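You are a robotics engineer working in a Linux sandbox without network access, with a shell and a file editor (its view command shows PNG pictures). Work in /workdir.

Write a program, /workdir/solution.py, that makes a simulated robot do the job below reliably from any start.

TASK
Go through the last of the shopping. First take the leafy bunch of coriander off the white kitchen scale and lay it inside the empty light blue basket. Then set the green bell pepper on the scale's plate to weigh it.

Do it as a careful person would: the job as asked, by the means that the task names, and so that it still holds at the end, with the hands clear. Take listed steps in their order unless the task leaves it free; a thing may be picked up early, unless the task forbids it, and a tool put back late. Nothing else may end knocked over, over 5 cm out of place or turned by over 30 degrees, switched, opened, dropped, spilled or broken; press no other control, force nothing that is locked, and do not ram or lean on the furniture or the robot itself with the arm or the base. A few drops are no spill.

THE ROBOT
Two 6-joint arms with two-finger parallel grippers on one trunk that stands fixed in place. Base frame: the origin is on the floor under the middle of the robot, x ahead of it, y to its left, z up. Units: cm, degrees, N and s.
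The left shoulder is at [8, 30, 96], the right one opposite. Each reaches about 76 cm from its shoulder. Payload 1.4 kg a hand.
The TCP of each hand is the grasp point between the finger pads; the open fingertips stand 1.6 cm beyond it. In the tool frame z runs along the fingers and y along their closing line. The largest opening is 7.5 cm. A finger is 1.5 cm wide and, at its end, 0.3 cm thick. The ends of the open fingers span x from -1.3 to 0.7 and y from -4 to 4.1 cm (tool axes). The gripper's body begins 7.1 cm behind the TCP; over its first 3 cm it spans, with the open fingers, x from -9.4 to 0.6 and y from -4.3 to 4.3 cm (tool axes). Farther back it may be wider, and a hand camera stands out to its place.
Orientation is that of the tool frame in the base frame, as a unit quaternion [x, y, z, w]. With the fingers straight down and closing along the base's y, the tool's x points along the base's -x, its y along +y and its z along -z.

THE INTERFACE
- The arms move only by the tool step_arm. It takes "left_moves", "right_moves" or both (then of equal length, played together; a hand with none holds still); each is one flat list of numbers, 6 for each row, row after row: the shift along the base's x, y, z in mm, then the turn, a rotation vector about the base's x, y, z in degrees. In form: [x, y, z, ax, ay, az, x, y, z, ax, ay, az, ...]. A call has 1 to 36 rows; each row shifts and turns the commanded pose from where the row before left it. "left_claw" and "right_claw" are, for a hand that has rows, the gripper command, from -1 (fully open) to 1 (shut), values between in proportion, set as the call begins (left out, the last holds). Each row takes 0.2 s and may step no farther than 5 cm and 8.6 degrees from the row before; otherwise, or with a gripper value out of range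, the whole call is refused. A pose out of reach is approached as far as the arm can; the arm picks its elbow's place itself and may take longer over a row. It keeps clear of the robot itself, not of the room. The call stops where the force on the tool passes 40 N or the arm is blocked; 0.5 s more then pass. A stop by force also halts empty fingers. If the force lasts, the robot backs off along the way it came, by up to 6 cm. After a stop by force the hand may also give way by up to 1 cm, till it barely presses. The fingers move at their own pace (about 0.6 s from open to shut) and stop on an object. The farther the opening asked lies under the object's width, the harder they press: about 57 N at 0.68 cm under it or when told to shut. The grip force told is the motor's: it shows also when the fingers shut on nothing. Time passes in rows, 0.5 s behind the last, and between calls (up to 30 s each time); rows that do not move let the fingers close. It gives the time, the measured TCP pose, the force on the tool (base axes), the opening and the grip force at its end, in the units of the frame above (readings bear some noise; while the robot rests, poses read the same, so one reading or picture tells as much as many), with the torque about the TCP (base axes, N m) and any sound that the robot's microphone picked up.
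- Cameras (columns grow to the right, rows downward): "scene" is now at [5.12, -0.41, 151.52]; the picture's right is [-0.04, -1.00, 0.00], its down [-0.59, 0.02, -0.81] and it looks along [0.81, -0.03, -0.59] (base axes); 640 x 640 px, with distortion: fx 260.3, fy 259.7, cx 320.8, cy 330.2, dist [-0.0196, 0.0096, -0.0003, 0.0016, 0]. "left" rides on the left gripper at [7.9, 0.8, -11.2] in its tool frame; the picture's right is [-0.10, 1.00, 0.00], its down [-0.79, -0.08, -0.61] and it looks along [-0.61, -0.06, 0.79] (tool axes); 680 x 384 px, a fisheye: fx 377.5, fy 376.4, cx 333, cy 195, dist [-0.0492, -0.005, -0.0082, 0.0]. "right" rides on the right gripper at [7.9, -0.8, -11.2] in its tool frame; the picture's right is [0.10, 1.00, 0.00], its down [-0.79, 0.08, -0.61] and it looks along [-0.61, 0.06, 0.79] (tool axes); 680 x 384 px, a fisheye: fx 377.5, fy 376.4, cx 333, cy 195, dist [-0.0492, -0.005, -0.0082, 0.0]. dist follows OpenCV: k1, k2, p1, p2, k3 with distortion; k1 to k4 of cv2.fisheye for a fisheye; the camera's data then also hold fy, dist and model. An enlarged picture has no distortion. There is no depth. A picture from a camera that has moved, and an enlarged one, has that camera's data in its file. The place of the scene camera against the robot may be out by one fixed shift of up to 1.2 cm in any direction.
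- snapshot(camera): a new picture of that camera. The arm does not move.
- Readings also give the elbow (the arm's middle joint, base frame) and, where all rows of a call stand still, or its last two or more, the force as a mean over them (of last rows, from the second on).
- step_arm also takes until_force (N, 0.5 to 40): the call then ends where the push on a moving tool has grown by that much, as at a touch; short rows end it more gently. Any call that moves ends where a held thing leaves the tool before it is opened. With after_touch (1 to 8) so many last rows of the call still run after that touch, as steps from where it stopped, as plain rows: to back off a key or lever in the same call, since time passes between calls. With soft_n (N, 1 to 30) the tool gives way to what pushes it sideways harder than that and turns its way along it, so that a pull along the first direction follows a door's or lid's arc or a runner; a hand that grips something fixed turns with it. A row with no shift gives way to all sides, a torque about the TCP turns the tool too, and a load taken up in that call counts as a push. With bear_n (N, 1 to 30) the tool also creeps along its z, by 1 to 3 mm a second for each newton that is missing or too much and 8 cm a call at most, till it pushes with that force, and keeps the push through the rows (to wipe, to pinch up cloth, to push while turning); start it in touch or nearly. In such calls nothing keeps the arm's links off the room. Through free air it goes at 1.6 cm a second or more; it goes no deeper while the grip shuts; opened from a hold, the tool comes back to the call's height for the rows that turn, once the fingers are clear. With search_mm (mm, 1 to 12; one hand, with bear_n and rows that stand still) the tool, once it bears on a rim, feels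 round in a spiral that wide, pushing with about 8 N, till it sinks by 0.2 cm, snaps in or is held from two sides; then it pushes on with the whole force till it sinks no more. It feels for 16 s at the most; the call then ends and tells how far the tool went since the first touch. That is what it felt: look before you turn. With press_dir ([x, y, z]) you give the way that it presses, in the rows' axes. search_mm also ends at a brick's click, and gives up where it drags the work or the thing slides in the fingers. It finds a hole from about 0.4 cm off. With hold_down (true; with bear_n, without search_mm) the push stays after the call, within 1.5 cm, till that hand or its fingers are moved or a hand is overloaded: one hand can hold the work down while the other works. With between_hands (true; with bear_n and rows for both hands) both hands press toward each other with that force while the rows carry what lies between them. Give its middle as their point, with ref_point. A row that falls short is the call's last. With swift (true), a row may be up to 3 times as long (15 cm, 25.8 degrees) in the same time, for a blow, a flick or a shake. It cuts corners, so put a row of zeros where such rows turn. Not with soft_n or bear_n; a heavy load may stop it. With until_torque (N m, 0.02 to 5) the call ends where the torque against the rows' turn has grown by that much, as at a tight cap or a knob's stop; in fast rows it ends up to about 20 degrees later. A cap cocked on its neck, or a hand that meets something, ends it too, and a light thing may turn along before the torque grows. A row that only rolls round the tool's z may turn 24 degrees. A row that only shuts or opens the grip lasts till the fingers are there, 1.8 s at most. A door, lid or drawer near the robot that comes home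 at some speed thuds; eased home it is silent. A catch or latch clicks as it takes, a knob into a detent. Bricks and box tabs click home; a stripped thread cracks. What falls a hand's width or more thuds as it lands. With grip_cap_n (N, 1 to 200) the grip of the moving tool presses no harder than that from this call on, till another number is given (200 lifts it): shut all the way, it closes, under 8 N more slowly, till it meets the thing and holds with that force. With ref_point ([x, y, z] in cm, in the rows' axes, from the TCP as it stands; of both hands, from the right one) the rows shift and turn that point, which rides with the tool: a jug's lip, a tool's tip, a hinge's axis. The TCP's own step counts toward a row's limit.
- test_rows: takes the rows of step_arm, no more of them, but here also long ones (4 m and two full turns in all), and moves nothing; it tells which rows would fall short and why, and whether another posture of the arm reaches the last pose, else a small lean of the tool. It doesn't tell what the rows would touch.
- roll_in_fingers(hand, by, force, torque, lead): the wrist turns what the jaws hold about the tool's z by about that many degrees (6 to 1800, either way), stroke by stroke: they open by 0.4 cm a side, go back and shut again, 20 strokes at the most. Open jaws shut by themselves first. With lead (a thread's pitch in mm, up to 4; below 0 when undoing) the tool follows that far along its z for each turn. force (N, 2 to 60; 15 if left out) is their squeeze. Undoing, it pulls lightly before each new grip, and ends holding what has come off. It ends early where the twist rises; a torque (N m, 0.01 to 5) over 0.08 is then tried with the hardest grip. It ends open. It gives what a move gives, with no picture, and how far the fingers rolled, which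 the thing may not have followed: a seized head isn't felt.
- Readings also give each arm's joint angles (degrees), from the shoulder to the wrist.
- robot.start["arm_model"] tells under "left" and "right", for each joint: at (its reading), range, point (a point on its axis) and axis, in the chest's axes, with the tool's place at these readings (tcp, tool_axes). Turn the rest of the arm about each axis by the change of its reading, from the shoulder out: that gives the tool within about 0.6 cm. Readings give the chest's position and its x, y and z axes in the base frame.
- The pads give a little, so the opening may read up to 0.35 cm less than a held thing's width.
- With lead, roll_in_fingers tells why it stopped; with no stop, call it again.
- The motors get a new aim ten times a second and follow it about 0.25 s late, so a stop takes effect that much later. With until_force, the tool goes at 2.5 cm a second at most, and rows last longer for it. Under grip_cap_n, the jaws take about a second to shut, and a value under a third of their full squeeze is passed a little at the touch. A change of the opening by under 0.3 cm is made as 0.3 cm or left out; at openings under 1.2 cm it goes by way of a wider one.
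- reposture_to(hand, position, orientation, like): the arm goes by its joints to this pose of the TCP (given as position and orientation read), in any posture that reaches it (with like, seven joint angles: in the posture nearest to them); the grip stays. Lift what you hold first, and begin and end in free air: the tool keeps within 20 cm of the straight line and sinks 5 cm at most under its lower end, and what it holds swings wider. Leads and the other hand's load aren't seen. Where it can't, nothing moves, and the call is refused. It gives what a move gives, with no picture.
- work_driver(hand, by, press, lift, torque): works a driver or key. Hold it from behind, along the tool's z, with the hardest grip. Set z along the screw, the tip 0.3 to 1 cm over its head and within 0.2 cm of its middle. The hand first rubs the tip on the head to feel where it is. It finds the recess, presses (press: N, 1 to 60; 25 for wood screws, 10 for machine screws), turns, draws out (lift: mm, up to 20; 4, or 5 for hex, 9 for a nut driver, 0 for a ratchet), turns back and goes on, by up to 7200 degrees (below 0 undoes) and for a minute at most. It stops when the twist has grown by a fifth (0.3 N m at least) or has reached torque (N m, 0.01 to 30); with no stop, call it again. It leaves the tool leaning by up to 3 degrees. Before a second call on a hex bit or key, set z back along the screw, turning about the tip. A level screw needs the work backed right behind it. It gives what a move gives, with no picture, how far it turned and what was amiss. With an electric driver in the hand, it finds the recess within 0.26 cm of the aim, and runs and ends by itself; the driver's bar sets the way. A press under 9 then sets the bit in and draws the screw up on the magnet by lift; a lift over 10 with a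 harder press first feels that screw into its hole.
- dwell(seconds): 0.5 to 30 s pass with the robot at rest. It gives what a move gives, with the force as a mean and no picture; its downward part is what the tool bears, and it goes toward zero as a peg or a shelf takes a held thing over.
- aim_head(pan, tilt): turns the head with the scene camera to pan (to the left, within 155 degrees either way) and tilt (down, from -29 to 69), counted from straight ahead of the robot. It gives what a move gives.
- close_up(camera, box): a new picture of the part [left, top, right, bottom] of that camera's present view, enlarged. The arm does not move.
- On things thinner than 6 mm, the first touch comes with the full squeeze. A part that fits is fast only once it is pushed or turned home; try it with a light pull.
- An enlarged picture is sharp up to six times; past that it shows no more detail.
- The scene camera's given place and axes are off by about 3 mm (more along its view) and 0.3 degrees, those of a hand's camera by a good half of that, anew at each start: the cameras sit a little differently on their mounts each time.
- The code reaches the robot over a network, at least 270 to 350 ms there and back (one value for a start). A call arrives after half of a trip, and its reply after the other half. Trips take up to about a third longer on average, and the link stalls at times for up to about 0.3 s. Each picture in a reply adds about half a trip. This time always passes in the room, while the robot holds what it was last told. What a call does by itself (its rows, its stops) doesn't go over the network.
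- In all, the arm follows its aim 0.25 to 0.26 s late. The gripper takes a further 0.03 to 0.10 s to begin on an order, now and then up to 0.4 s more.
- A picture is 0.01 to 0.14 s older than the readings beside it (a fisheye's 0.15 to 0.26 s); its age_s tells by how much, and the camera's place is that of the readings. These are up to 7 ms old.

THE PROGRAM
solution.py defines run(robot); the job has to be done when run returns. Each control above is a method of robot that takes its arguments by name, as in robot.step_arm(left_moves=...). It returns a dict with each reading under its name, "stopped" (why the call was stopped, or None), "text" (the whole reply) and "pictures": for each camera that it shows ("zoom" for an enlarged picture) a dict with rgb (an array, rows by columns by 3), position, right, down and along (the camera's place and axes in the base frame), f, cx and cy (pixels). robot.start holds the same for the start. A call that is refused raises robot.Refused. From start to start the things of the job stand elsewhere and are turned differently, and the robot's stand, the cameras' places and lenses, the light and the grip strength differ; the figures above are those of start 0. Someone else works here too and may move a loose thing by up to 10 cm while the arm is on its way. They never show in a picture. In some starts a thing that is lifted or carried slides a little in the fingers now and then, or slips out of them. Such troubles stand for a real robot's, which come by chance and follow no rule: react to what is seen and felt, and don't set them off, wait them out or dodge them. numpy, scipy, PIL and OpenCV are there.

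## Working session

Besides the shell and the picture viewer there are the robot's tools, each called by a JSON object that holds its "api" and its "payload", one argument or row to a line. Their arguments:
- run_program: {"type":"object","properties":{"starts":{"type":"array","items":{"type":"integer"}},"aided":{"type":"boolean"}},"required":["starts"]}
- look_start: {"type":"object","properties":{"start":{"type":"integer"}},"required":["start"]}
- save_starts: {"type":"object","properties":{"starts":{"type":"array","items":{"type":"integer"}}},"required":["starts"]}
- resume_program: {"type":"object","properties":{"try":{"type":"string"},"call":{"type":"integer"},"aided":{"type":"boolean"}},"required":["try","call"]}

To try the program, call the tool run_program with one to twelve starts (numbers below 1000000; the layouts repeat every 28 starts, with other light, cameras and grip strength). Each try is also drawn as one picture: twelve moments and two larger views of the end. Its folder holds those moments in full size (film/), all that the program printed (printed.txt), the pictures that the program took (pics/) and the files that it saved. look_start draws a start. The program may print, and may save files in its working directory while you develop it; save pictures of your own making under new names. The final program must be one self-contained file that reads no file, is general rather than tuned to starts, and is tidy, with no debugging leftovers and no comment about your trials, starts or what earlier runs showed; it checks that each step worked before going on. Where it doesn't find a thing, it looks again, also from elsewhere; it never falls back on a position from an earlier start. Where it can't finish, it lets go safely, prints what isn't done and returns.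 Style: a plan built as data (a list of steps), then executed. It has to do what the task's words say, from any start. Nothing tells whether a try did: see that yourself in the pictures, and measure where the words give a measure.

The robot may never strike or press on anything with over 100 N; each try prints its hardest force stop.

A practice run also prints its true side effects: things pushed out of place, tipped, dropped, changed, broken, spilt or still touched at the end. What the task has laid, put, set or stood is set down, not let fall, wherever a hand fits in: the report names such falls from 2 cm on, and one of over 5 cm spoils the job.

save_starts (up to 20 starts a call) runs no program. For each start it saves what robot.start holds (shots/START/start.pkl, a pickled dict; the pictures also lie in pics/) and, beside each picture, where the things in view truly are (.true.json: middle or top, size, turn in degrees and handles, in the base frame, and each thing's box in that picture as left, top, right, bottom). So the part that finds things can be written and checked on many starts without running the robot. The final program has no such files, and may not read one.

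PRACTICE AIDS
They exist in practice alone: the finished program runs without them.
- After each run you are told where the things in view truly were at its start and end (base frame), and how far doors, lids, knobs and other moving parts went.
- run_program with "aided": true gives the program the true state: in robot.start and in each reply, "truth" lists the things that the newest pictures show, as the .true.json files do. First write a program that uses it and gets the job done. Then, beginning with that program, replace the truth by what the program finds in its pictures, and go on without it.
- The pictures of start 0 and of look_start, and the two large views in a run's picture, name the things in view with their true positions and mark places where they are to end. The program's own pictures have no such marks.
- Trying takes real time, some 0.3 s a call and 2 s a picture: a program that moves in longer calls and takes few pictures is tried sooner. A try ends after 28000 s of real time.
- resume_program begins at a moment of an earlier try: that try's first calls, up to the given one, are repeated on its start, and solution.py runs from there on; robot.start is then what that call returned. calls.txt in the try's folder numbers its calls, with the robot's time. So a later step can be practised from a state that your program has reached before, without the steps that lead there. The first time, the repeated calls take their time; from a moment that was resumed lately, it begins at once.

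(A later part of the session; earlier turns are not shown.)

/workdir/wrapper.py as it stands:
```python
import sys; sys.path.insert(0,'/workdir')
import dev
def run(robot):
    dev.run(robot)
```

View /workdir/view/a.png

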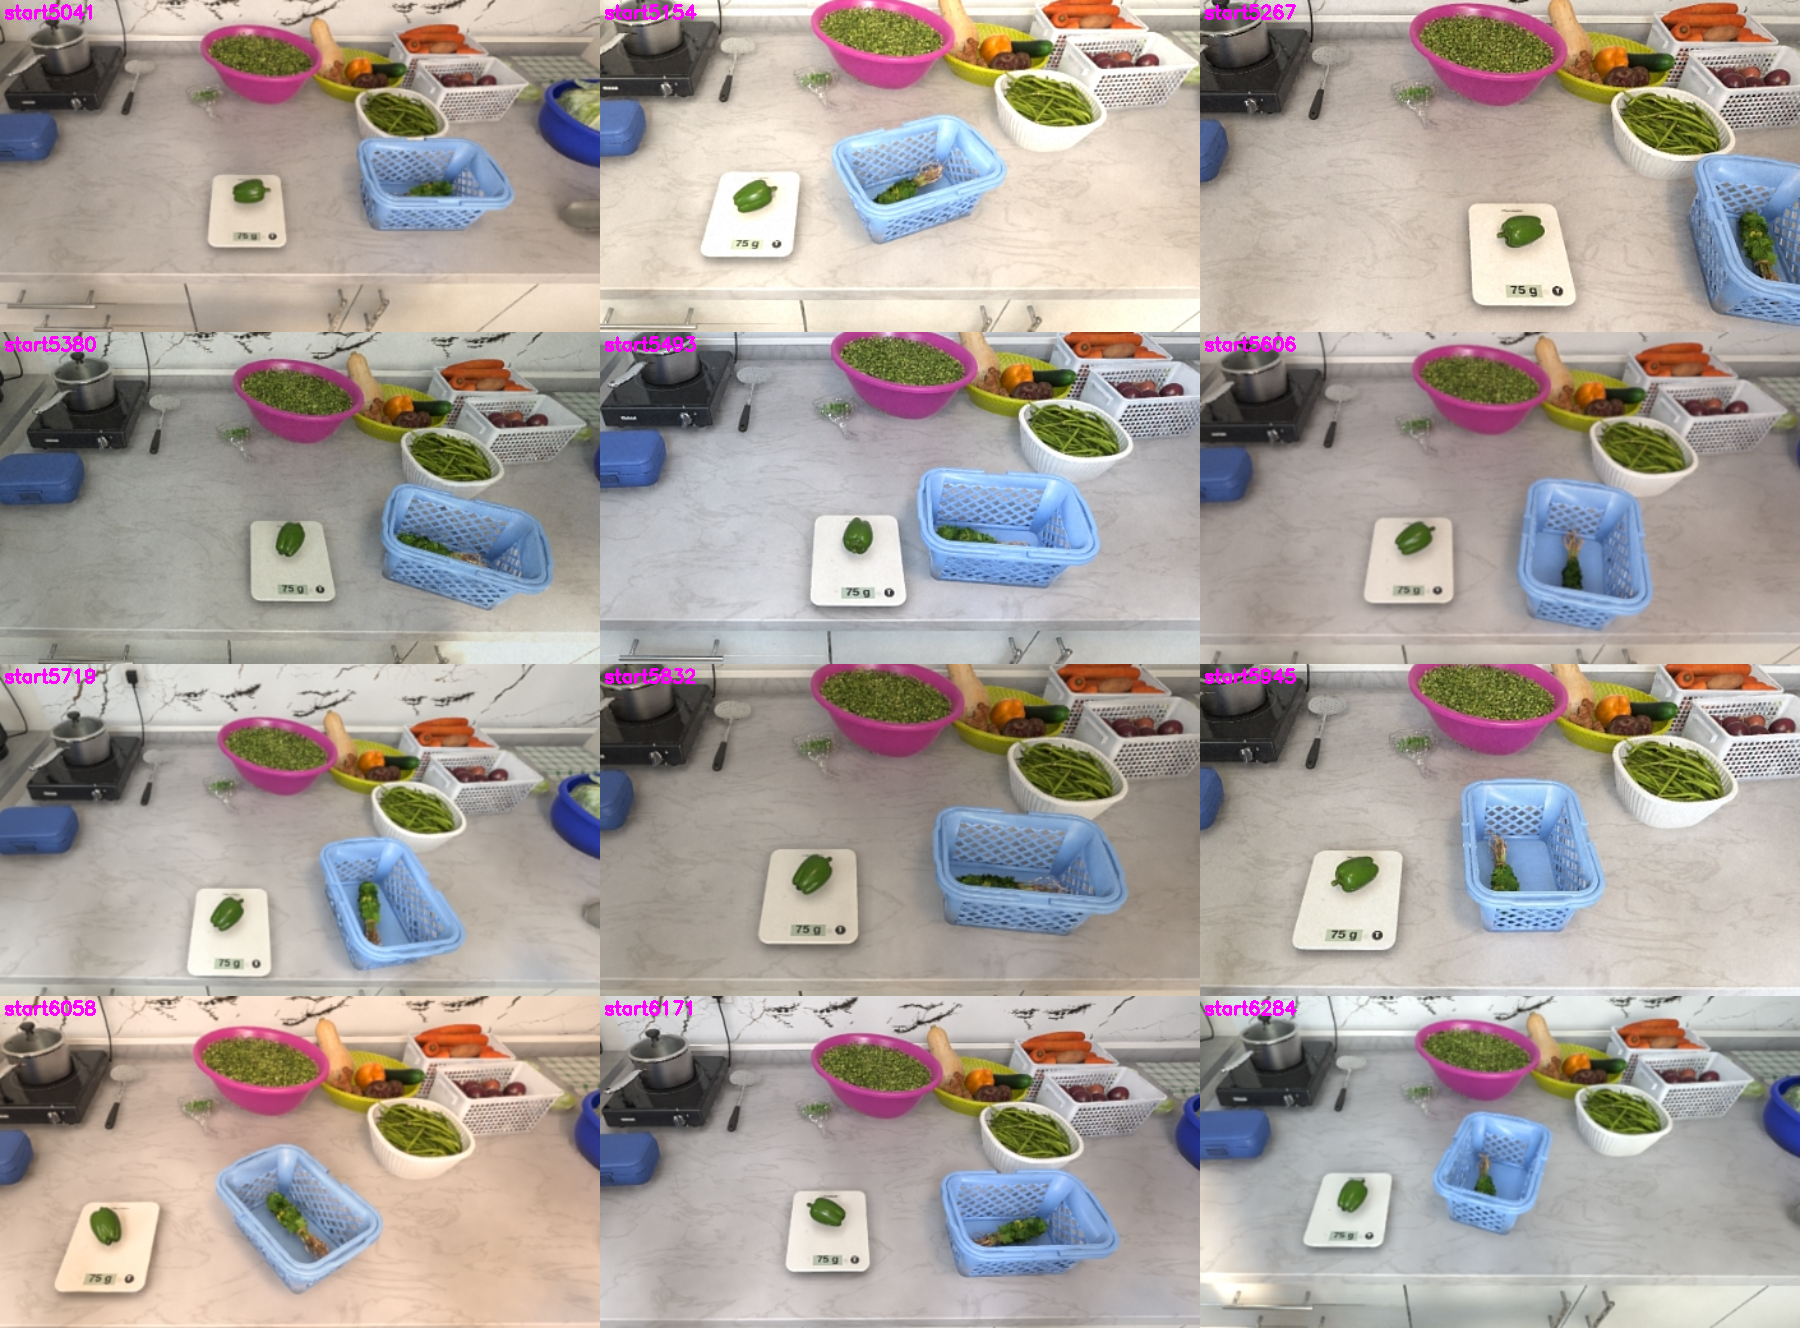

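View /workdir/runs/026_start6284/film.png

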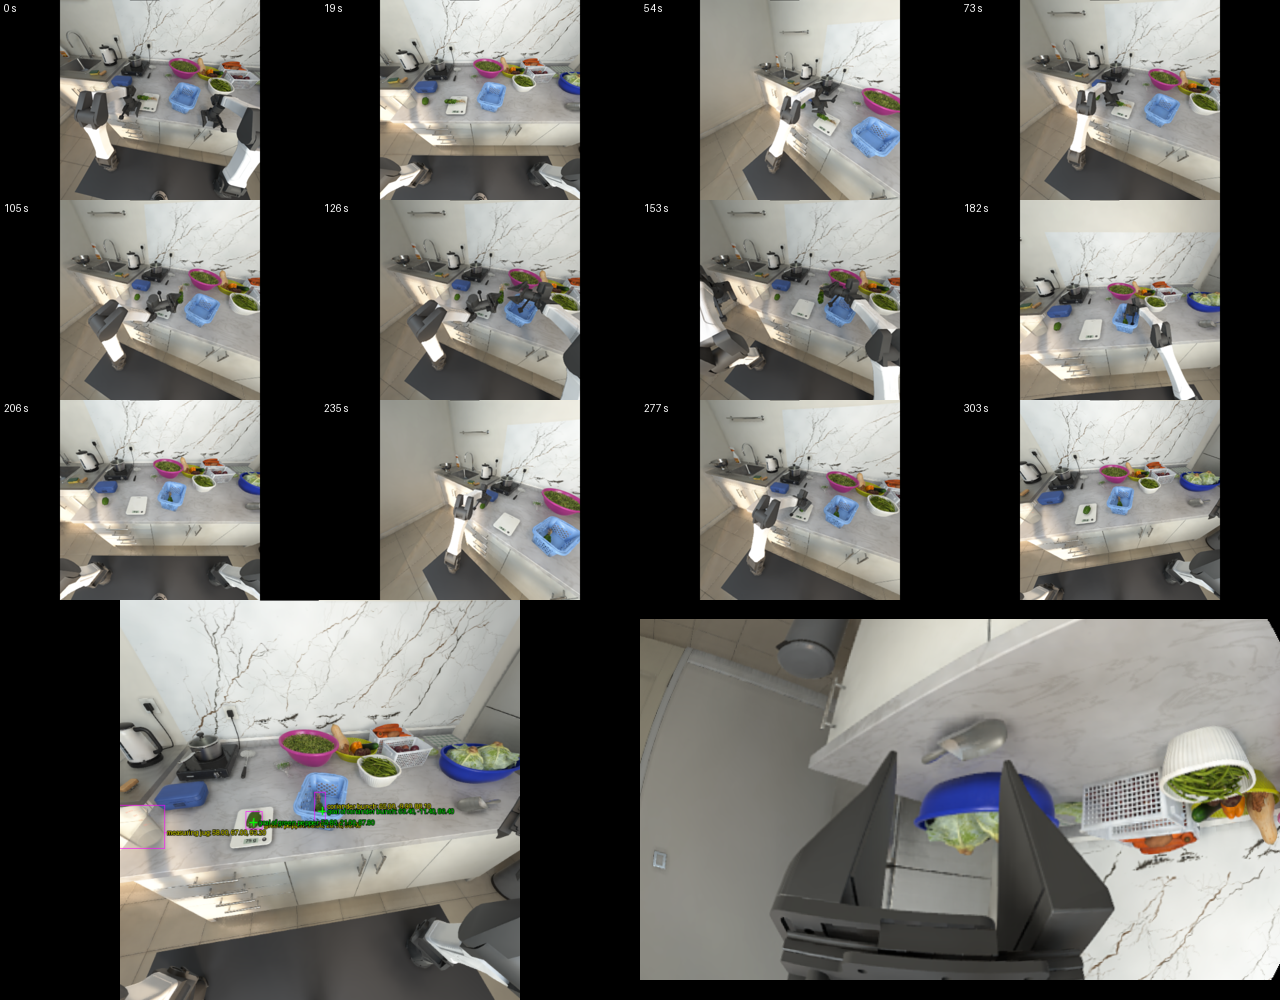

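{"api": "run_program", "payload": {
  "starts": [700013,140014,280015,420016,560017,840018,980019,70020,210021,350022,490023,630024]
}}

```text
start 700013: the program ran to its end; ended at 313 s after 142 calls; force stops 0; side effects: none; picture: runs/027_start700013/film.png
truly, at the start (base frame, cm): coriander bunch middle [60.0, 11.7, 89.5], turned -90.0 degrees; green pepper middle [70.1, 39.7, 88.6], turned 57.0 degrees; kitchen scale pan top [59.8, 9.2, 87.8], turned -90.0 degrees; left basket handle middle [53.8, -12.2, 98.6], turned to -0.0 degrees (shut 0.0, open 100.0); kitchen scale middle [58.0, 9.2, 86.9], turned -90.0 degrees; kitchen scale tare button middle [49.4, 3.7, 87.9], slid to -0.0 (shut 0.0, open 0.2); blue basket middle [64.0, -14.3, 92.5], turned -11.0 degrees; top left unit drawer middle [63.8, 38.5, 73.5], slid to 0.0 (shut 0.0, open 47.5); right basket handle middle [74.2, -16.4, 98.6], turned to -0.0 degrees (shut 0.0, open 100.0); second left unit drawer middle [63.8, 38.5, 60.1], slid to 0.0 (shut 0.0, open 47.5); green bean middle [77.7, -44.7, 93.5], turned -107.0 degrees; measuring jug middle [58.0, 67.0, 93.2], turned 110.0 degrees; green bean middle [77.7, -46.7, 94.5], turned -103.0 degrees; green bean middle [78.2, -47.7, 93.3], turned -99.0 degrees; left middle cupboard door middle [43.9, -11.7, 48.5], turned to 0.0 degrees (shut 0.0, open 108.0)
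truly, at the end (base frame, cm): coriander bunch middle [65.7, -13.3, 88.1], turned 10.0 degrees; blue basket top [64.3, -14.9, 86.4], turned -9.0 degrees; green pepper middle [60.7, 9.4, 90.4], turned 1.0 degrees; kitchen scale pan top [59.8, 9.2, 87.8], turned -90.0 degrees; measuring jug middle [58.0, 67.0, 93.2], turned 110.0 degrees
truly, parts that move: left basket handle turns from 0 (shut) to 100 (open) degrees: -0 at the start, -0 to -0 on the way, -0 at the end; kitchen scale tare button slides from 0 (shut) to 2 (open) mm: -0 at the start, -0 to -0 on the way, -0 at the end; top left unit drawer slides from 0 (shut) to 475 (open) mm: 0 at the start, 0 to 0 on the way, 0 at the end; right basket handle turns from 0 (shut) to 100 (open) degrees: -0 at the start, -0 to -0 on the way, -0 at the end; second left unit drawer slides from 0 (shut) to 475 (open) mm: 0 at the start, 0 to 0 on the way, 0 at the end; left middle cupboard door turns from 0 (shut) to 108 (open) degrees: 0 at the start, 0 to 0 on the way, 0 at the end; freezer box lid turns from 0 (shut) to 105 (open) degrees: -0 at the start, -0 to -0 on the way, -0 at the end; ceramic hot plate heat dial turns from 210 (shut) to 0 (open) degrees: 210 at the start, 210 to 210 on the way, 210 at the end
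Done: raise the hands out of the head camera's way.
Done: lay the coriander in the basket.
Done: set the pepper on the scale's plate.

start 140014: the program ran to its end; ended at 232 s after 114 calls; force stops 0; side effects: none; picture: runs/027_start140014/film.png
truly, at the start (base frame, cm): coriander bunch middle [50.0, -6.7, 89.5], turned -90.0 degrees; green pepper middle [63.9, 20.7, 88.6], turned -57.0 degrees; kitchen scale pan top [49.8, -9.2, 87.8], turned -90.0 degrees; kitchen scale tare button middle [39.4, -14.7, 87.9], slid to -0.0 (shut 0.0, open 0.2); right basket handle middle [46.0, -36.0, 98.6], turned to -0.0 degrees (shut 0.0, open 100.0); kitchen scale middle [48.0, -9.2, 86.9], turned -90.0 degrees; top left unit drawer middle [53.8, 43.5, 73.5], slid to 0.0 (shut 0.0, open 47.5); blue basket middle [47.3, -46.3, 92.5], turned 97.0 degrees; second left unit drawer middle [53.8, 43.5, 60.1], slid to 0.0 (shut 0.0, open 47.5); left basket handle middle [48.6, -56.6, 98.6], turned to -0.0 degrees (shut 0.0, open 100.0); green bean middle [67.7, -39.7, 93.5], turned -107.0 degrees; green bean middle [67.7, -41.7, 94.5], turned -103.0 degrees; measuring jug middle [48.0, 72.0, 93.2], turned 110.0 degrees; left middle cupboard door middle [33.9, -6.7, 48.5], turned to 0.0 degrees (shut 0.0, open 108.0); green bean middle [72.3, -37.9, 93.7], turned -132.0 degrees; green bean middle [72.7, -36.4, 93.4], turned -138.0 degrees
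truly, at the end (base frame, cm): coriander bunch middle [49.7, -46.3, 88.1], turned -85.0 degrees; blue basket top [47.3, -46.3, 86.4], turned 97.0 degrees; green pepper middle [51.4, -9.2, 90.4], turned -89.0 degrees; kitchen scale pan top [49.8, -9.2, 87.8], turned -90.0 degrees; left basket handle middle [48.6, -56.6, 98.6], turned to -0.0 degrees (shut 0.0, open 100.0); right basket handle middle [46.0, -36.0, 98.6], turned to -0.0 degrees (shut 0.0, open 100.0); blue basket middle [47.3, -46.3, 92.5], turned 97.0 degrees
truly, parts that move: kitchen scale tare button slides from 0 (shut) to 2 (open) mm: -0 at the start, -0 to -0 on the way, -0 at the end; right basket handle turns from 0 (shut) to 100 (open) degrees: -0 at the start, -0 to -0 on the way, -0 at the end; top left unit drawer slides from 0 (shut) to 475 (open) mm: 0 at the start, 0 to 0 on the way, 0 at the end; second left unit drawer slides from 0 (shut) to 475 (open) mm: 0 at the start, 0 to 0 on the way, 0 at the end; left basket handle turns from 0 (shut) to 100 (open) degrees: -0 at the start, -0 to -0 on the way, -0 at the end; left middle cupboard door turns from 0 (shut) to 108 (open) degrees: 0 at the start, 0 to 0 on the way, 0 at the end; freezer box lid turns from 0 (shut) to 105 (open) degrees: -0 at the start, -0 to -0 on the way, -0 at the end; ceramic hot plate heat dial turns from 210 (shut) to 0 (open) degrees: 210 at the start, 210 to 210 on the way, 210 at the end
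Done: raise the hands out of the head camera's way.
Done: lay the coriander in the basket.
Done: set the pepper on the scale's plate.

start 280015: the program ran to its end; ended at 288 s after 140 calls; force stops 0; side effects: none; picture: runs/027_start280015/film.png
truly, at the start (base frame, cm): coriander bunch middle [55.0, -5.9, 89.5], turned -90.0 degrees; green pepper middle [48.1, 17.9, 88.6], turned 35.0 degrees; kitchen scale pan top [54.8, -8.4, 87.8], turned -90.0 degrees; kitchen scale tare button middle [44.4, -13.9, 87.9], slid to -0.0 (shut 0.0, open 0.2); top left unit drawer middle [58.8, 33.5, 73.5], slid to 0.0 (shut 0.0, open 47.5); blue basket middle [49.5, -45.0, 92.5], turned 71.0 degrees; right basket handle middle [52.8, -35.2, 98.6], turned to -0.0 degrees (shut 0.0, open 100.0); kitchen scale middle [53.0, -8.4, 86.9], turned -90.0 degrees; left basket handle middle [46.2, -54.8, 98.6], turned to -0.0 degrees (shut 0.0, open 100.0); measuring jug middle [53.0, 62.0, 93.2], turned 110.0 degrees; second left unit drawer middle [58.8, 33.5, 60.1], slid to 0.0 (shut 0.0, open 47.5); left middle cupboard door middle [38.9, -16.7, 48.5], turned to 0.0 degrees (shut 0.0, open 108.0); freezer box lid middle [76.7, 54.0, 92.7], turned to -0.0 degrees (shut 0.0, open 105.0); freezer box middle [77.0, 54.0, 88.1], turned -87.0 degrees
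truly, at the end (base frame, cm): coriander bunch middle [51.9, -46.1, 88.1], turned 76.0 degrees; green pepper middle [55.5, -8.5, 90.4], turned -11.0 degrees; kitchen scale pan top [54.8, -8.4, 87.8], turned -90.0 degrees; left basket handle middle [46.2, -54.8, 98.6], turned to -0.0 degrees (shut 0.0, open 100.0); blue basket middle [49.5, -45.0, 92.5], turned 71.0 degrees; right basket handle middle [52.8, -35.2, 98.6], turned to -0.0 degrees (shut 0.0, open 100.0)
truly, parts that move: kitchen scale tare button slides from 0 (shut) to 2 (open) mm: -0 at the start, -0 to -0 on the way, -0 at the end; top left unit drawer slides from 0 (shut) to 475 (open) mm: 0 at the start, 0 to 0 on the way, 0 at the end; right basket handle turns from 0 (shut) to 100 (open) degrees: -0 at the start, -0 to -0 on the way, -0 at the end; left basket handle turns from 0 (shut) to 100 (open) degrees: -0 at the start, -0 to -0 on the way, -0 at the end; second left unit drawer slides from 0 (shut) to 475 (open) mm: 0 at the start, 0 to 0 on the way, 0 at the end; left middle cupboard door turns from 0 (shut) to 108 (open) degrees: 0 at the start, 0 to 0 on the way, 0 at the end; freezer box lid turns from 0 (shut) to 105 (open) degrees: -0 at the start, -0 to -0 on the way, -0 at the end
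Done: raise the hands out of the head camera's way.
Setback: the coriander is not in the right hand.
Done: lay the coriander in the basket.
Done: set the pepper on the scale's plate.

start 420016: the program ran to its end; ended at 267 s after 129 calls; force stops 0; side effects: none; picture: runs/027_start420016/film.png
truly, at the start (base frame, cm): coriander bunch middle [50.0, -0.7, 89.5], turned -90.0 degrees; green pepper middle [59.3, 28.7, 88.6], turned -178.0 degrees; kitchen scale pan top [49.8, -3.2, 87.8], turned -90.0 degrees; kitchen scale tare button middle [39.4, -8.7, 87.9], slid to -0.0 (shut 0.0, open 0.2); kitchen scale middle [48.0, -3.2, 86.9], turned -90.0 degrees; blue basket middle [45.1, -37.7, 92.5], turned -7.0 degrees; top left unit drawer middle [53.8, 38.5, 73.5], slid to 0.0 (shut 0.0, open 47.5); right basket handle middle [55.4, -39.1, 98.6], turned to -0.0 degrees (shut 0.0, open 100.0); left basket handle middle [34.8, -36.3, 98.6], turned to -0.0 degrees (shut 0.0, open 100.0); green bean middle [67.7, -44.7, 93.5], turned -107.0 degrees; green bean middle [72.7, -41.4, 93.4], turned -138.0 degrees; second left unit drawer middle [53.8, 38.5, 60.1], slid to 0.0 (shut 0.0, open 47.5); green bean middle [67.7, -46.7, 94.5], turned -103.0 degrees; green bean middle [72.3, -42.9, 93.7], turned -132.0 degrees; green bean middle [68.2, -47.7, 93.3], turned -99.0 degrees; green bean middle [73.1, -42.9, 93.9], turned -137.0 degrees
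truly, at the end (base frame, cm): coriander bunch middle [44.9, -38.8, 88.1], turned -1.0 degrees; blue basket top [45.1, -37.7, 86.4], turned -7.0 degrees; green pepper middle [49.6, -3.3, 90.4], turned 110.0 degrees; kitchen scale pan top [49.8, -3.2, 87.8], turned -90.0 degrees; left basket handle middle [34.8, -36.4, 98.6], turned to -0.0 degrees (shut 0.0, open 100.0); blue basket middle [45.1, -37.7, 92.5], turned -7.0 degrees; right basket handle middle [55.4, -39.0, 98.6], turned to -0.0 degrees (shut 0.0, open 100.0)
truly, parts that move: kitchen scale tare button slides from 0 (shut) to 2 (open) mm: -0 at the start, -0 to -0 on the way, -0 at the end; top left unit drawer slides from 0 (shut) to 475 (open) mm: 0 at the start, 0 to 0 on the way, 0 at the end; right basket handle turns from 0 (shut) to 100 (open) degrees: -0 at the start, -0 to -0 on the way, -0 at the end; left basket handle turns from 0 (shut) to 100 (open) degrees: -0 at the start, -0 to -0 on the way, -0 at the end; second left unit drawer slides from 0 (shut) to 475 (open) mm: 0 at the start, 0 to 0 on the way, 0 at the end; freezer box lid turns from 0 (shut) to 105 (open) degrees: -0 at the start, -0 to -0 on the way, -0 at the end; ceramic hot plate heat dial turns from 210 (shut) to 0 (open) degrees: 210 at the start, 210 to 210 on the way, 210 at the end
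Done: raise the hands out of the head camera's way.
Done: lay the coriander in the basket.
Done: set the pepper on the scale's plate.

start 560017: the program ran to its end; ended at 246 s after 114 calls; force stops 0; side effects: none; picture: runs/027_start560017/film.png
truly, at the start (base frame, cm): coriander bunch middle [55.0, 27.0, 89.5], turned -90.0 degrees; blue basket top [59.5, -5.2, 86.4], turned 112.0 degrees; green pepper middle [55.1, 46.8, 88.6], turned -173.0 degrees; kitchen scale pan top [54.8, 24.5, 87.8], turned -90.0 degrees; kitchen scale tare button middle [44.4, 19.0, 87.9], slid to -0.0 (shut 0.0, open 0.2); kitchen scale middle [53.0, 24.5, 86.9], turned -90.0 degrees; top left unit drawer middle [58.8, 43.5, 73.5], slid to 0.0 (shut 0.0, open 47.5); left basket handle middle [63.4, -14.8, 98.6], turned to -0.0 degrees (shut 0.0, open 100.0); right basket handle middle [55.6, 4.4, 98.6], turned to -0.0 degrees (shut 0.0, open 100.0); blue basket middle [59.5, -5.2, 92.5], turned 112.0 degrees; green bean middle [72.7, -39.7, 93.5], turned -107.0 degrees; green bean middle [72.7, -41.7, 94.5], turned -103.0 degrees; green bean middle [73.2, -42.7, 93.3], turned -99.0 degrees; second left unit drawer middle [58.8, 43.5, 60.1], slid to 0.0 (shut 0.0, open 47.5); green bean middle [74.6, -42.5, 92.3], turned -100.0 degrees; green bean middle [77.0, -37.4, 91.9], turned -132.0 degrees
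truly, at the end (base frame, cm): coriander bunch middle [62.7, -7.8, 88.1], turned -45.0 degrees; green pepper middle [54.2, 24.1, 90.4], turned 143.0 degrees; kitchen scale pan top [54.8, 24.5, 87.8], turned -90.0 degrees; measuring jug middle [53.0, 72.0, 93.2], turned 110.0 degrees
truly, parts that move: kitchen scale tare button slides from 0 (shut) to 2 (open) mm: -0 at the start, -0 to -0 on the way, -0 at the end; top left unit drawer slides from 0 (shut) to 475 (open) mm: 0 at the start, 0 to 0 on the way, 0 at the end; left basket handle turns from 0 (shut) to 100 (open) degrees: -0 at the start, -0 to -0 on the way, -0 at the end; right basket handle turns from 0 (shut) to 100 (open) degrees: -0 at the start, -0 to -0 on the way, -0 at the end; second left unit drawer slides from 0 (shut) to 475 (open) mm: 0 at the start, 0 to 0 on the way, 0 at the end; freezer box lid turns from 0 (shut) to 105 (open) degrees: -0 at the start, -0 to -0 on the way, -0 at the end; ceramic hot plate heat dial turns from 210 (shut) to 0 (open) degrees: 210 at the start, 210 to 210 on the way, 210 at the end; third left unit drawer slides from 0 (shut) to 475 (open) mm: 0 at the start, 0 to 0 on the way, 0 at the end
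Done: raise the hands out of the head camera's way.
Done: lay the coriander in the basket.
Done: set the pepper on the scale's plate.

start 840018: the program ran to its end; ended at 243 s after 114 calls; force stops 0; side effects: none; picture: runs/027_start840018/film.png
truly, at the start (base frame, cm): coriander bunch middle [50.0, 12.1, 89.5], turned -90.0 degrees; green pepper middle [45.4, 40.5, 88.6], turned 60.0 degrees; kitchen scale pan top [49.8, 9.6, 87.8], turned -90.0 degrees; right basket handle middle [46.2, -41.1, 98.6], turned to -0.0 degrees (shut 0.0, open 100.0); blue basket middle [47.6, -30.8, 92.5], turned -98.0 degrees; kitchen scale middle [48.0, 9.6, 86.9], turned -90.0 degrees; kitchen scale tare button middle [39.4, 4.1, 87.9], slid to -0.0 (shut 0.0, open 0.2); left basket handle middle [49.0, -20.5, 98.6], turned to -0.0 degrees (shut 0.0, open 100.0); measuring jug middle [48.0, 62.0, 93.2], turned 110.0 degrees; top left unit drawer middle [53.8, 33.5, 73.5], slid to 0.0 (shut 0.0, open 47.5)
truly, at the end (base frame, cm): coriander bunch middle [48.1, -30.1, 88.1], turned -118.0 degrees; blue basket top [47.6, -30.8, 86.4], turned -98.0 degrees; green pepper middle [50.2, 9.5, 90.4], turned -40.0 degrees; kitchen scale pan top [49.8, 9.6, 87.8], turned -90.0 degrees; right basket handle middle [46.2, -41.1, 98.6], turned to -0.0 degrees (shut 0.0, open 100.0); blue basket middle [47.6, -30.8, 92.5], turned -98.0 degrees; left basket handle middle [49.0, -20.5, 98.6], turned to -0.0 degrees (shut 0.0, open 100.0)
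truly, parts that move: right basket handle turns from 0 (shut) to 100 (open) degrees: -0 at the start, -0 to -0 on the way, -0 at the end; kitchen scale tare button slides from 0 (shut) to 2 (open) mm: -0 at the start, -0 to -0 on the way, -0 at the end; left basket handle turns from 0 (shut) to 100 (open) degrees: -0 at the start, -0 to -0 on the way, -0 at the end; top left unit drawer slides from 0 (shut) to 475 (open) mm: 0 at the start, 0 to 0 on the way, 0 at the end; second left unit drawer slides from 0 (shut) to 475 (open) mm: 0 at the start, 0 to 0 on the way, 0 at the end; freezer box lid turns from 0 (shut) to 105 (open) degrees: -0 at the start, -0 to -0 on the way, -0 at the end; ceramic hot plate heat dial turns from 210 (shut) to 0 (open) degrees: 210 at the start, 210 to 210 on the way, 210 at the end; third left unit drawer slides from 0 (shut) to 475 (open) mm: 0 at the start, 0 to 0 on the way, 0 at the end
Done: raise the hands out of the head camera's way.
Done: lay the coriander in the basket.
Done: set the pepper on the scale's plate.

start 980019: the program ran to its end; ended at 297 s after 137 calls; force stops 0; side effects: none; picture: runs/027_start980019/film.png
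truly, at the start (base frame, cm): coriander bunch middle [60.0, 13.4, 89.5], turned -90.0 degrees; green pepper middle [61.2, 39.7, 88.6], turned -74.0 degrees; kitchen scale pan top [59.8, 10.9, 87.8], turned -90.0 degrees; blue basket middle [51.5, -29.1, 92.5], turned 89.0 degrees; left basket handle middle [51.3, -39.5, 98.6], turned to -0.0 degrees (shut 0.0, open 100.0); right basket handle middle [51.7, -18.7, 98.6], turned to -0.0 degrees (shut 0.0, open 100.0); kitchen scale tare button middle [49.4, 5.4, 87.9], slid to -0.0 (shut 0.0, open 0.2); kitchen scale middle [58.0, 10.9, 86.9], turned -90.0 degrees; top left unit drawer middle [63.8, 33.5, 73.5], slid to 0.0 (shut 0.0, open 47.5); measuring jug middle [58.0, 62.0, 93.2], turned 110.0 degrees; second left unit drawer middle [63.8, 33.5, 60.1], slid to 0.0 (shut 0.0, open 47.5); left middle cupboard door middle [43.9, -16.7, 48.5], turned to 0.0 degrees (shut 0.0, open 108.0)
truly, at the end (base frame, cm): coriander bunch middle [52.9, -29.3, 88.2], turned -92.0 degrees; green pepper middle [60.1, 11.3, 90.4], turned -141.0 degrees; kitchen scale pan top [59.8, 10.9, 87.8], turned -90.0 degrees; left basket handle middle [51.1, -39.4, 98.6], turned to -0.0 degrees (shut 0.0, open 100.0); measuring jug middle [58.0, 62.0, 93.2], turned 110.0 degrees; blue basket middle [51.2, -29.1, 92.5], turned 89.0 degrees
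truly, parts that move: left basket handle turns from 0 (shut) to 100 (open) degrees: -0 at the start, -0 to -0 on the way, -0 at the end; right basket handle turns from 0 (shut) to 100 (open) degrees: -0 at the start, -0 to -0 on the way, -0 at the end; kitchen scale tare button slides from 0 (shut) to 2 (open) mm: -0 at the start, -0 to -0 on the way, -0 at the end; top left unit drawer slides from 0 (shut) to 475 (open) mm: 0 at the start, 0 to 0 on the way, 0 at the end; second left unit drawer slides from 0 (shut) to 475 (open) mm: 0 at the start, 0 to 0 on the way, 0 at the end; left middle cupboard door turns from 0 (shut) to 108 (open) degrees: 0 at the start, 0 to 0 on the way, 0 at the end; freezer box lid turns from 0 (shut) to 105 (open) degrees: -0 at the start, -0 to -0 on the way, -0 at the end; ceramic hot plate heat dial turns from 210 (shut) to 0 (open) degrees: 210 at the start, 210 to 210 on the way, 210 at the end
Done: raise the hands out of the head camera's way.
Done: lay the coriander in the basket.
Done: set the pepper on the scale's plate.

start 70020: the program ran to its end; ended at 311 s after 138 calls; force stops 0; side effects: none; picture: runs/027_start70020/film.png
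truly, at the start (base frame, cm): coriander bunch middle [60.0, 20.9, 89.5], turned -90.0 degrees; blue basket top [57.6, -11.3, 86.4], turned -11.0 degrees; green pepper middle [66.8, 52.3, 88.6], turned 143.0 degrees; kitchen scale pan top [59.8, 18.4, 87.8], turned -90.0 degrees; kitchen scale tare button middle [49.4, 12.9, 87.9], slid to -0.0 (shut 0.0, open 0.2); kitchen scale middle [58.0, 18.4, 86.9], turned -90.0 degrees; left basket handle middle [47.4, -9.2, 98.6], turned to -0.0 degrees (shut 0.0, open 100.0); blue basket middle [57.6, -11.3, 92.5], turned -11.0 degrees; top left unit drawer middle [63.8, 43.5, 73.5], slid to 0.0 (shut 0.0, open 47.5); right basket handle middle [67.8, -13.4, 98.6], turned to -0.0 degrees (shut 0.0, open 100.0); green bean middle [77.7, -39.7, 93.5], turned -107.0 degrees; second left unit drawer middle [63.8, 43.5, 60.1], slid to 0.0 (shut 0.0, open 47.5); green bean middle [77.7, -41.7, 94.5], turned -103.0 degrees; green bean middle [78.2, -42.7, 93.3], turned -99.0 degrees; green bean middle [79.7, -45.2, 93.9], turned -37.0 degrees; green bean middle [82.0, -37.4, 91.9], turned -132.0 degrees
truly, at the end (base frame, cm): coriander bunch middle [60.6, -11.2, 88.1], turned 10.0 degrees; blue basket top [59.1, -11.9, 86.4], turned -14.0 degrees; green pepper middle [60.8, 17.8, 90.4], turned 140.0 degrees; kitchen scale pan top [59.8, 18.4, 87.8], turned -90.0 degrees
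truly, parts that move: kitchen scale tare button slides from 0 (shut) to 2 (open) mm: -0 at the start, -0 to -0 on the way, -0 at the end; left basket handle turns from 0 (shut) to 100 (open) degrees: -0 at the start, -0 to -0 on the way, -0 at the end; top left unit drawer slides from 0 (shut) to 475 (open) mm: 0 at the start, 0 to 0 on the way, 0 at the end; right basket handle turns from 0 (shut) to 100 (open) degrees: -0 at the start, -0 to -0 on the way, -0 at the end; second left unit drawer slides from 0 (shut) to 475 (open) mm: 0 at the start, 0 to 0 on the way, 0 at the end; right middle cupboard door turns from 0 (shut) to 108 (open) degrees: 0 at the start, 0 to 0 on the way, 0 at the end; freezer box lid turns from 0 (shut) to 105 (open) degrees: -0 at the start, -0 to -0 on the way, -0 at the end; ceramic hot plate heat dial turns from 210 (shut) to 0 (open) degrees: 210 at the start, 210 to 210 on the way, 210 at the end
Done: raise the hands out of the head camera's way.
Done: lay the coriander in the basket.
Done: set the pepper on the scale's plate.

start 210021: the program ran to its end; ended at 239 s after 113 calls; force stops 0; side effects: none; picture: runs/027_start210021/film.png
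truly, at the start (base frame, cm): coriander bunch middle [50.0, 11.6, 89.5], turned -90.0 degrees; blue basket top [43.2, -28.6, 86.4], turned -173.0 degrees; green pepper middle [48.0, 43.6, 88.6], turned 0.0 degrees; kitchen scale pan top [49.8, 9.1, 87.8], turned -90.0 degrees; right basket handle middle [32.9, -29.9, 98.6], turned to -0.0 degrees (shut 0.0, open 100.0); blue basket middle [43.2, -28.6, 92.5], turned -173.0 degrees; kitchen scale middle [48.0, 9.1, 86.9], turned -90.0 degrees; kitchen scale tare button middle [39.4, 3.6, 87.9], slid to -0.0 (shut 0.0, open 0.2); left basket handle middle [53.5, -27.3, 98.6], turned to -0.0 degrees (shut 0.0, open 100.0); measuring jug middle [48.0, 62.0, 93.2], turned 110.0 degrees; top left unit drawer middle [53.8, 33.5, 73.5], slid to 0.0 (shut 0.0, open 47.5); green bean middle [67.7, -49.7, 93.5], turned -107.0 degrees
truly, at the end (base frame, cm): coriander bunch middle [44.5, -28.4, 88.1], turned 169.0 degrees; blue basket top [43.2, -28.6, 86.4], turned -173.0 degrees; green pepper middle [50.1, 10.8, 90.4], turned -121.0 degrees; kitchen scale pan top [49.8, 9.1, 87.8], turned -90.0 degrees; right basket handle middle [32.9, -29.9, 98.6], turned to -0.0 degrees (shut 0.0, open 100.0); measuring jug middle [48.0, 62.0, 93.2], turned 110.0 degrees; blue basket middle [43.2, -28.6, 92.5], turned -173.0 degrees; left basket handle middle [53.5, -27.3, 98.6], turned to -0.0 degrees (shut 0.0, open 100.0)
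truly, parts that move: right basket handle turns from 0 (shut) to 100 (open) degrees: -0 at the start, -0 to -0 on the way, -0 at the end; kitchen scale tare button slides from 0 (shut) to 2 (open) mm: -0 at the start, -0 to -0 on the way, -0 at the end; left basket handle turns from 0 (shut) to 100 (open) degrees: -0 at the start, -0 to -0 on the way, -0 at the end; top left unit drawer slides from 0 (shut) to 475 (open) mm: 0 at the start, 0 to 0 on the way, 0 at the end; second left unit drawer slides from 0 (shut) to 475 (open) mm: 0 at the start, 0 to 0 on the way, 0 at the end; freezer box lid turns from 0 (shut) to 105 (open) degrees: -0 at the start, -0 to -0 on the way, -0 at the end; ceramic hot plate heat dial turns from 210 (shut) to 0 (open) degrees: 210 at the start, 210 to 210 on the way, 210 at the end; third left unit drawer slides from 0 (shut) to 475 (open) mm: 0 at the start, 0 to 0 on the way, 0 at the end
Done: raise the hands out of the head camera's way.
Done: lay the coriander in the basket.
Done: set the pepper on the scale's plate.

start 350022: the program ran to its end; ended at 313 s after 133 calls; force stops 0; side effects: none; picture: runs/027_start350022/film.png
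truly, at the start (base frame, cm): coriander bunch middle [60.0, 15.1, 89.5], turned -90.0 degrees; blue basket top [65.3, -14.4, 86.4], turned -141.0 degrees; green pepper middle [67.2, 40.2, 88.6], turned -135.0 degrees; kitchen scale pan top [59.8, 12.6, 87.8], turned -90.0 degrees; right basket handle middle [57.3, -21.0, 98.6], turned to -0.0 degrees (shut 0.0, open 100.0); kitchen scale tare button middle [49.4, 7.1, 87.9], slid to -0.0 (shut 0.0, open 0.2); kitchen scale middle [58.0, 12.6, 86.9], turned -90.0 degrees; top left unit drawer middle [63.8, 33.5, 73.5], slid to 0.0 (shut 0.0, open 47.5); blue basket middle [65.3, -14.4, 92.5], turned -141.0 degrees; measuring jug middle [58.0, 62.0, 93.2], turned 110.0 degrees; second left unit drawer middle [63.8, 33.5, 60.1], slid to 0.0 (shut 0.0, open 47.5); left basket handle middle [73.3, -7.8, 98.6], turned to -0.0 degrees (shut 0.0, open 100.0); left middle cupboard door middle [43.9, -16.7, 48.5], turned to 0.0 degrees (shut 0.0, open 108.0); green bean middle [77.7, -51.7, 94.5], turned -103.0 degrees
truly, at the end (base frame, cm): coriander bunch middle [67.9, -13.5, 88.2], turned 14.0 degrees; green pepper middle [61.4, 12.4, 90.4], turned 167.0 degrees; kitchen scale pan top [59.8, 12.6, 87.8], turned -90.0 degrees; measuring jug middle [58.0, 62.0, 93.2], turned 110.0 degrees
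truly, parts that move: right basket handle turns from 0 (shut) to 100 (open) degrees: -0 at the start, -0 to -0 on the way, -0 at the end; kitchen scale tare button slides from 0 (shut) to 2 (open) mm: -0 at the start, -0 to -0 on the way, -0 at the end; top left unit drawer slides from 0 (shut) to 475 (open) mm: 0 at the start, 0 to 0 on the way, 0 at the end; second left unit drawer slides from 0 (shut) to 475 (open) mm: 0 at the start, 0 to 0 on the way, 0 at the end; left basket handle turns from 0 (shut) to 100 (open) degrees: -0 at the start, -0 to -0 on the way, -0 at the end; left middle cupboard door turns from 0 (shut) to 108 (open) degrees: 0 at the start, 0 to 0 on the way, 0 at the end; freezer box lid turns from 0 (shut) to 105 (open) degrees: -0 at the start, -0 to -0 on the way, -0 at the end; ceramic hot plate heat dial turns from 210 (shut) to 0 (open) degrees: 210 at the start, 210 to 210 on the way, 210 at the end
Done: raise the hands out of the head camera's way.
Done: lay the coriander in the basket.
Done: set the pepper on the scale's plate.

start 490023: the program ran to its end; ended at 228 s after 109 calls; force stops 0; side effects: none; picture: runs/027_start490023/film.png
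truly, at the start (base frame, cm): coriander bunch middle [55.0, -1.7, 89.5], turned -90.0 degrees; blue basket top [46.6, -25.0, 86.4], turned 180.0 degrees; green pepper middle [59.1, 23.0, 88.6], turned 177.0 degrees; kitchen scale pan top [54.8, -4.2, 87.8], turned -90.0 degrees; blue basket middle [46.6, -25.0, 92.5], turned 180.0 degrees; right basket handle middle [36.2, -24.9, 98.6], turned to -0.0 degrees (shut 0.0, open 100.0); top left unit drawer middle [58.8, 38.5, 73.5], slid to 0.0 (shut 0.0, open 47.5); left basket handle middle [57.0, -25.1, 98.6], turned to -0.0 degrees (shut 0.0, open 100.0); kitchen scale tare button middle [44.4, -9.7, 87.9], slid to -0.0 (shut 0.0, open 0.2); green bean middle [72.7, -44.7, 93.5], turned -107.0 degrees; second left unit drawer middle [58.8, 38.5, 60.1], slid to 0.0 (shut 0.0, open 47.5); green bean middle [72.7, -46.7, 94.5], turned -103.0 degrees; green bean middle [73.2, -47.7, 93.3], turned -99.0 degrees; kitchen scale middle [53.0, -4.2, 86.9], turned -90.0 degrees; measuring jug middle [53.0, 67.0, 93.2], turned 110.0 degrees; green bean middle [75.6, -51.8, 93.8], turned -115.0 degrees
truly, at the end (base frame, cm): coriander bunch middle [46.5, -24.7, 88.1], turned 164.0 degrees; blue basket top [46.6, -25.0, 86.4], turned 179.0 degrees; green pepper middle [55.2, -3.9, 90.4], turned 157.0 degrees; kitchen scale pan top [54.8, -4.2, 87.8], turned -90.0 degrees; right basket handle middle [36.2, -24.9, 98.6], turned to -0.0 degrees (shut 0.0, open 100.0); measuring jug middle [53.0, 67.0, 93.2], turned 110.0 degrees; blue basket middle [46.6, -25.0, 92.5], turned 179.0 degrees
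truly, parts that move: right basket handle turns from 0 (shut) to 100 (open) degrees: -0 at the start, -0 to -0 on the way, -0 at the end; top left unit drawer slides from 0 (shut) to 475 (open) mm: 0 at the start, 0 to 0 on the way, 0 at the end; left basket handle turns from 0 (shut) to 100 (open) degrees: -0 at the start, -0 to -0 on the way, -0 at the end; kitchen scale tare button slides from 0 (shut) to 2 (open) mm: -0 at the start, -0 to -0 on the way, -0 at the end; second left unit drawer slides from 0 (shut) to 475 (open) mm: 0 at the start, 0 to 0 on the way, 0 at the end; freezer box lid turns from 0 (shut) to 105 (open) degrees: -0 at the start, -0 to -0 on the way, -0 at the end; ceramic hot plate heat dial turns from 210 (shut) to 0 (open) degrees: 210 at the start, 210 to 210 on the way, 210 at the end; third left unit drawer slides from 0 (shut) to 475 (open) mm: 0 at the start, 0 to 0 on the way, 0 at the end
Done: raise the hands out of the head camera's way.
Done: lay the coriander in the basket.
Done: set the pepper on the scale's plate.

start 630024: the program ran to its end; ended at 287 s after 134 calls; force stops 0; side effects: none; picture: runs/027_start630024/film.png
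truly, at the start (base frame, cm): coriander bunch middle [55.0, 27.5, 89.5], turned -90.0 degrees; blue basket top [58.0, -13.9, 86.4], turned 179.0 degrees; green pepper middle [66.9, 46.2, 88.6], turned -55.0 degrees; kitchen scale pan top [54.8, 25.0, 87.8], turned -90.0 degrees; kitchen scale tare button middle [44.4, 19.5, 87.9], slid to -0.0 (shut 0.0, open 0.2); kitchen scale middle [53.0, 25.0, 86.9], turned -90.0 degrees; right basket handle middle [47.6, -13.8, 98.6], turned to -0.0 degrees (shut 0.0, open 100.0); blue basket middle [58.0, -13.9, 92.5], turned 179.0 degrees; top left unit drawer middle [58.8, 43.5, 73.5], slid to 0.0 (shut 0.0, open 47.5); left basket handle middle [68.4, -14.0, 98.6], turned to -0.0 degrees (shut 0.0, open 100.0); green bean middle [72.7, -39.7, 93.5], turned -107.0 degrees; green bean middle [72.7, -41.7, 94.5], turned -103.0 degrees; green bean middle [73.2, -42.7, 93.3], turned -99.0 degrees; second left unit drawer middle [58.8, 43.5, 60.1], slid to 0.0 (shut 0.0, open 47.5); green bean middle [77.0, -37.4, 91.9], turned -132.0 degrees; green bean middle [74.7, -45.2, 93.9], turned -37.0 degrees
truly, at the end (base frame, cm): coriander bunch middle [58.7, -12.4, 88.2], turned -174.0 degrees; blue basket top [58.4, -14.3, 86.4], turned 179.0 degrees; green pepper middle [54.2, 24.2, 90.4], turned -55.0 degrees; kitchen scale pan top [54.8, 25.0, 87.8], turned -90.0 degrees; measuring jug middle [53.0, 72.0, 93.2], turned 110.0 degrees
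truly, parts that move: kitchen scale tare button slides from 0 (shut) to 2 (open) mm: -0 at the start, -0 to -0 on the way, -0 at the end; right basket handle turns from 0 (shut) to 100 (open) degrees: -0 at the start, -0 to -0 on the way, -0 at the end; top left unit drawer slides from 0 (shut) to 475 (open) mm: 0 at the start, 0 to 0 on the way, 0 at the end; left basket handle turns from 0 (shut) to 100 (open) degrees: -0 at the start, -0 to -0 on the way, -0 at the end; second left unit drawer slides from 0 (shut) to 475 (open) mm: 0 at the start, 0 to 0 on the way, 0 at the end; freezer box lid turns from 0 (shut) to 105 (open) degrees: -0 at the start, -0 to -0 on the way, -0 at the end; ceramic hot plate heat dial turns from 210 (shut) to 0 (open) degrees: 210 at the start, 210 to 210 on the way, 210 at the end; third left unit drawer slides from 0 (shut) to 475 (open) mm: 0 at the start, 0 to 0 on the way, 0 at the end
Done: raise the hands out of the head camera's way.
Done: lay the coriander in the basket.
Done: set the pepper on the scale's plate.
```

```bash
cd /workdir && sed -n 24,75p runs/027_start280015/calls.txt | cut -c1-170; ls runs/027_start280015/pics | grep png | tr '\n' ' '
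```

```text
24 53.5 s step_arm
25 54.8 s step_arm
26 56.2 s dwell
27 56.5 s snapshot
28 58.8 s step_arm
29 60.0 s step_arm
30 61.2 s step_arm
31 65.6 s step_arm
32 67.3 s step_arm
33 68.9 s step_arm
34 71.3 s step_arm
35 78.5 s step_arm
36 79.9 s aim_head
37 80.2 s snapshot
38 83.3 s aim_head
39 83.7 s close_up
40 85.9 s aim_head
41 86.3 s close_up
42 88.8 s aim_head
43 89.1 s close_up
44 98.4 s step_arm
45 106.1 s step_arm
46 107.7 s aim_head
47 108.0 s close_up
48 111.7 s dwell
49 112.0 s snapshot
50 115.0 s step_arm
51 116.5 s dwell
52 116.8 s snapshot
53 119.2 s step_arm
54 120.6 s dwell
55 121.0 s snapshot
56 123.4 s step_arm
57 124.6 s step_arm
58 128.7 s step_arm
59 130.3 s step_arm
60 132.2 s step_arm
61 133.6 s dwell
62 133.9 s snapshot
63 143.6 s step_arm
64 145.0 s dwell
65 145.3 s snapshot
66 147.4 s aim_head
67 147.8 s close_up
68 149.6 s aim_head
69 149.9 s close_up
70 156.5 s step_arm
71 157.9 s step_arm
72 159.2 s step_arm
73 162.4 s step_arm
74 163.8 s step_arm
75 166.2 s step_arm
000_left.png 000_right.png 000_scene.png 010_scene.png 012_zoom.png 015_zoom.png 017_zoom.png 023_zoom.png 026_right.png 029_right.png 034_right.png 048_scene.png 050_zoom.png 053_zoom.png 055_zoom.png 061_zoom.png 063_right.png 067_right.png 071_right.png 079_right.png 083_right.png 085_zoom.png 087_zoom.png 097_right.png 101_scene.png 103_zoom.png 105_zoom.png 108_zoom.png 110_scene.png 112_zoom.png 114_zoom.png 116_zoom.png 121_zoom.png 124_left.png 127_left.png 131_left.png 139_left.png 143_left.png 145_zoom.png 147_zoom.png 158_left.png 162_scene.png 164_zoom.png 166_zoom.png 168_zoom.png 
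```

```bash
cd /workdir && python3 - <<'E'
import cv2,numpy as np
d='runs/027_start280015/pics/'
fs=['023_zoom','026_right','029_right','034_right','053_zoom','055_zoom','063_right','071_right','079_right']
ims=[]
for f in fs:
    im=cv2.imread(d+f+'.png');s=min(500/im.shape[1],330/im.shape[0]);im=cv2.resize(im,None,fx=s,fy=s,interpolation=cv2.INTER_AREA);cv2.putText(im,f,(4,18),0,0.6,(255,0,255),2)
    ims.append(np.pad(im,((0,330-im.shape[0]),(0,500-im.shape[1]),(0,0))))
cv2.imwrite('view/a.png',np.vstack([np.hstack(ims[i:i+3]) for i in (0,3,6)]))
E
```

```text
(no output)
```

View /workdir/view/a.png

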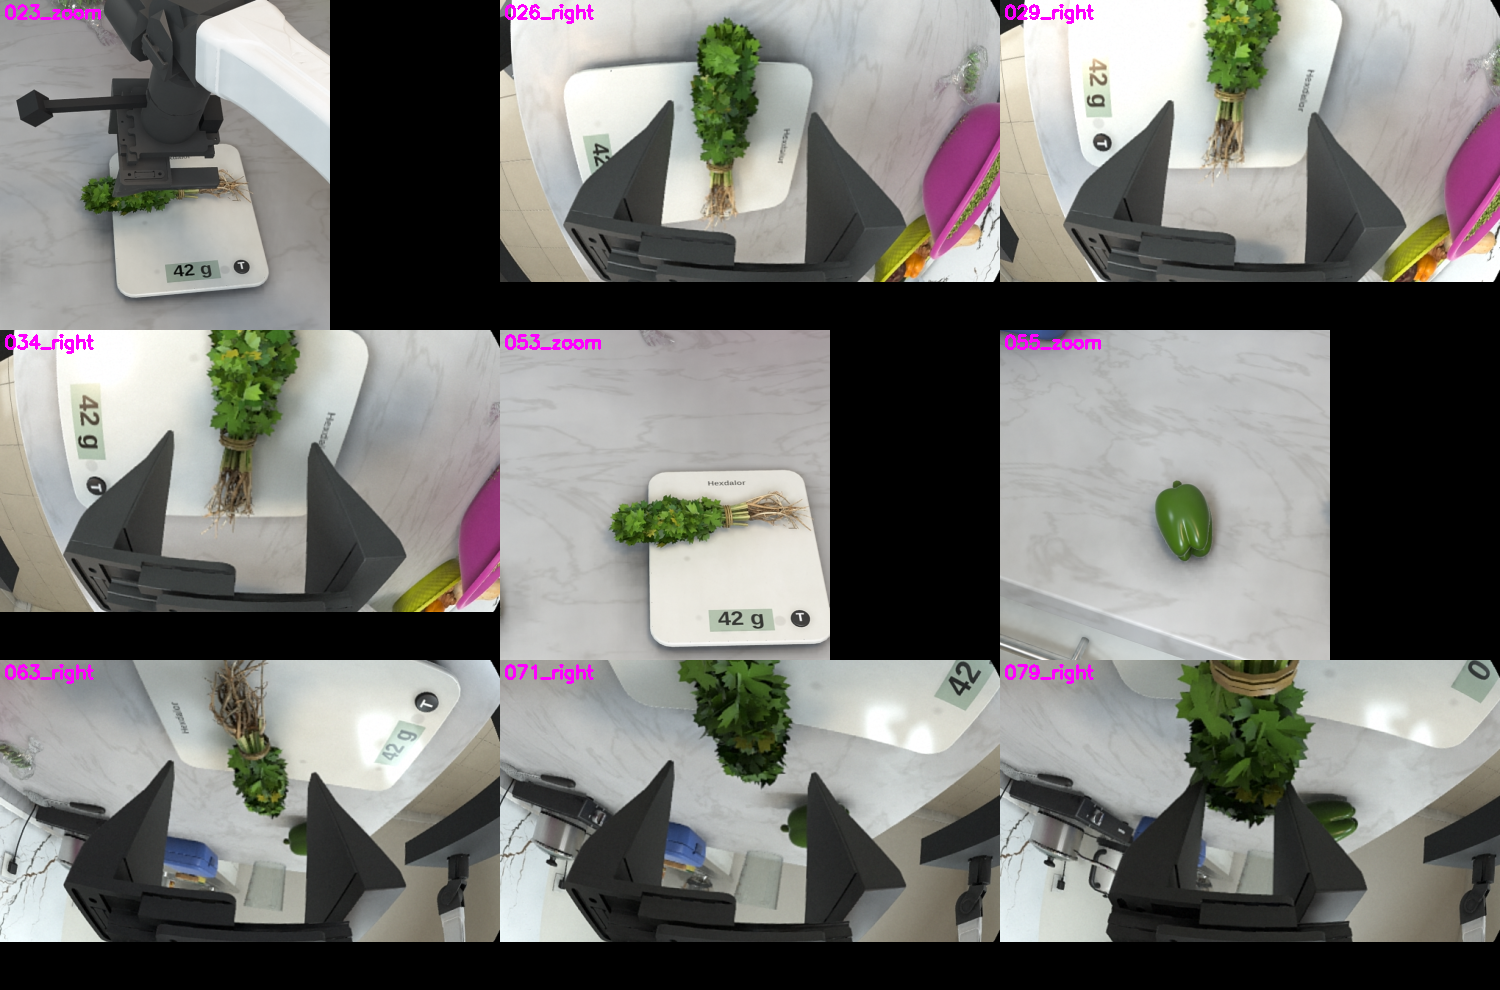

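```bash
cd /workdir && echo '{}' > faults.json && cp wrapper.py solution.py
```

```text
(no output)
```

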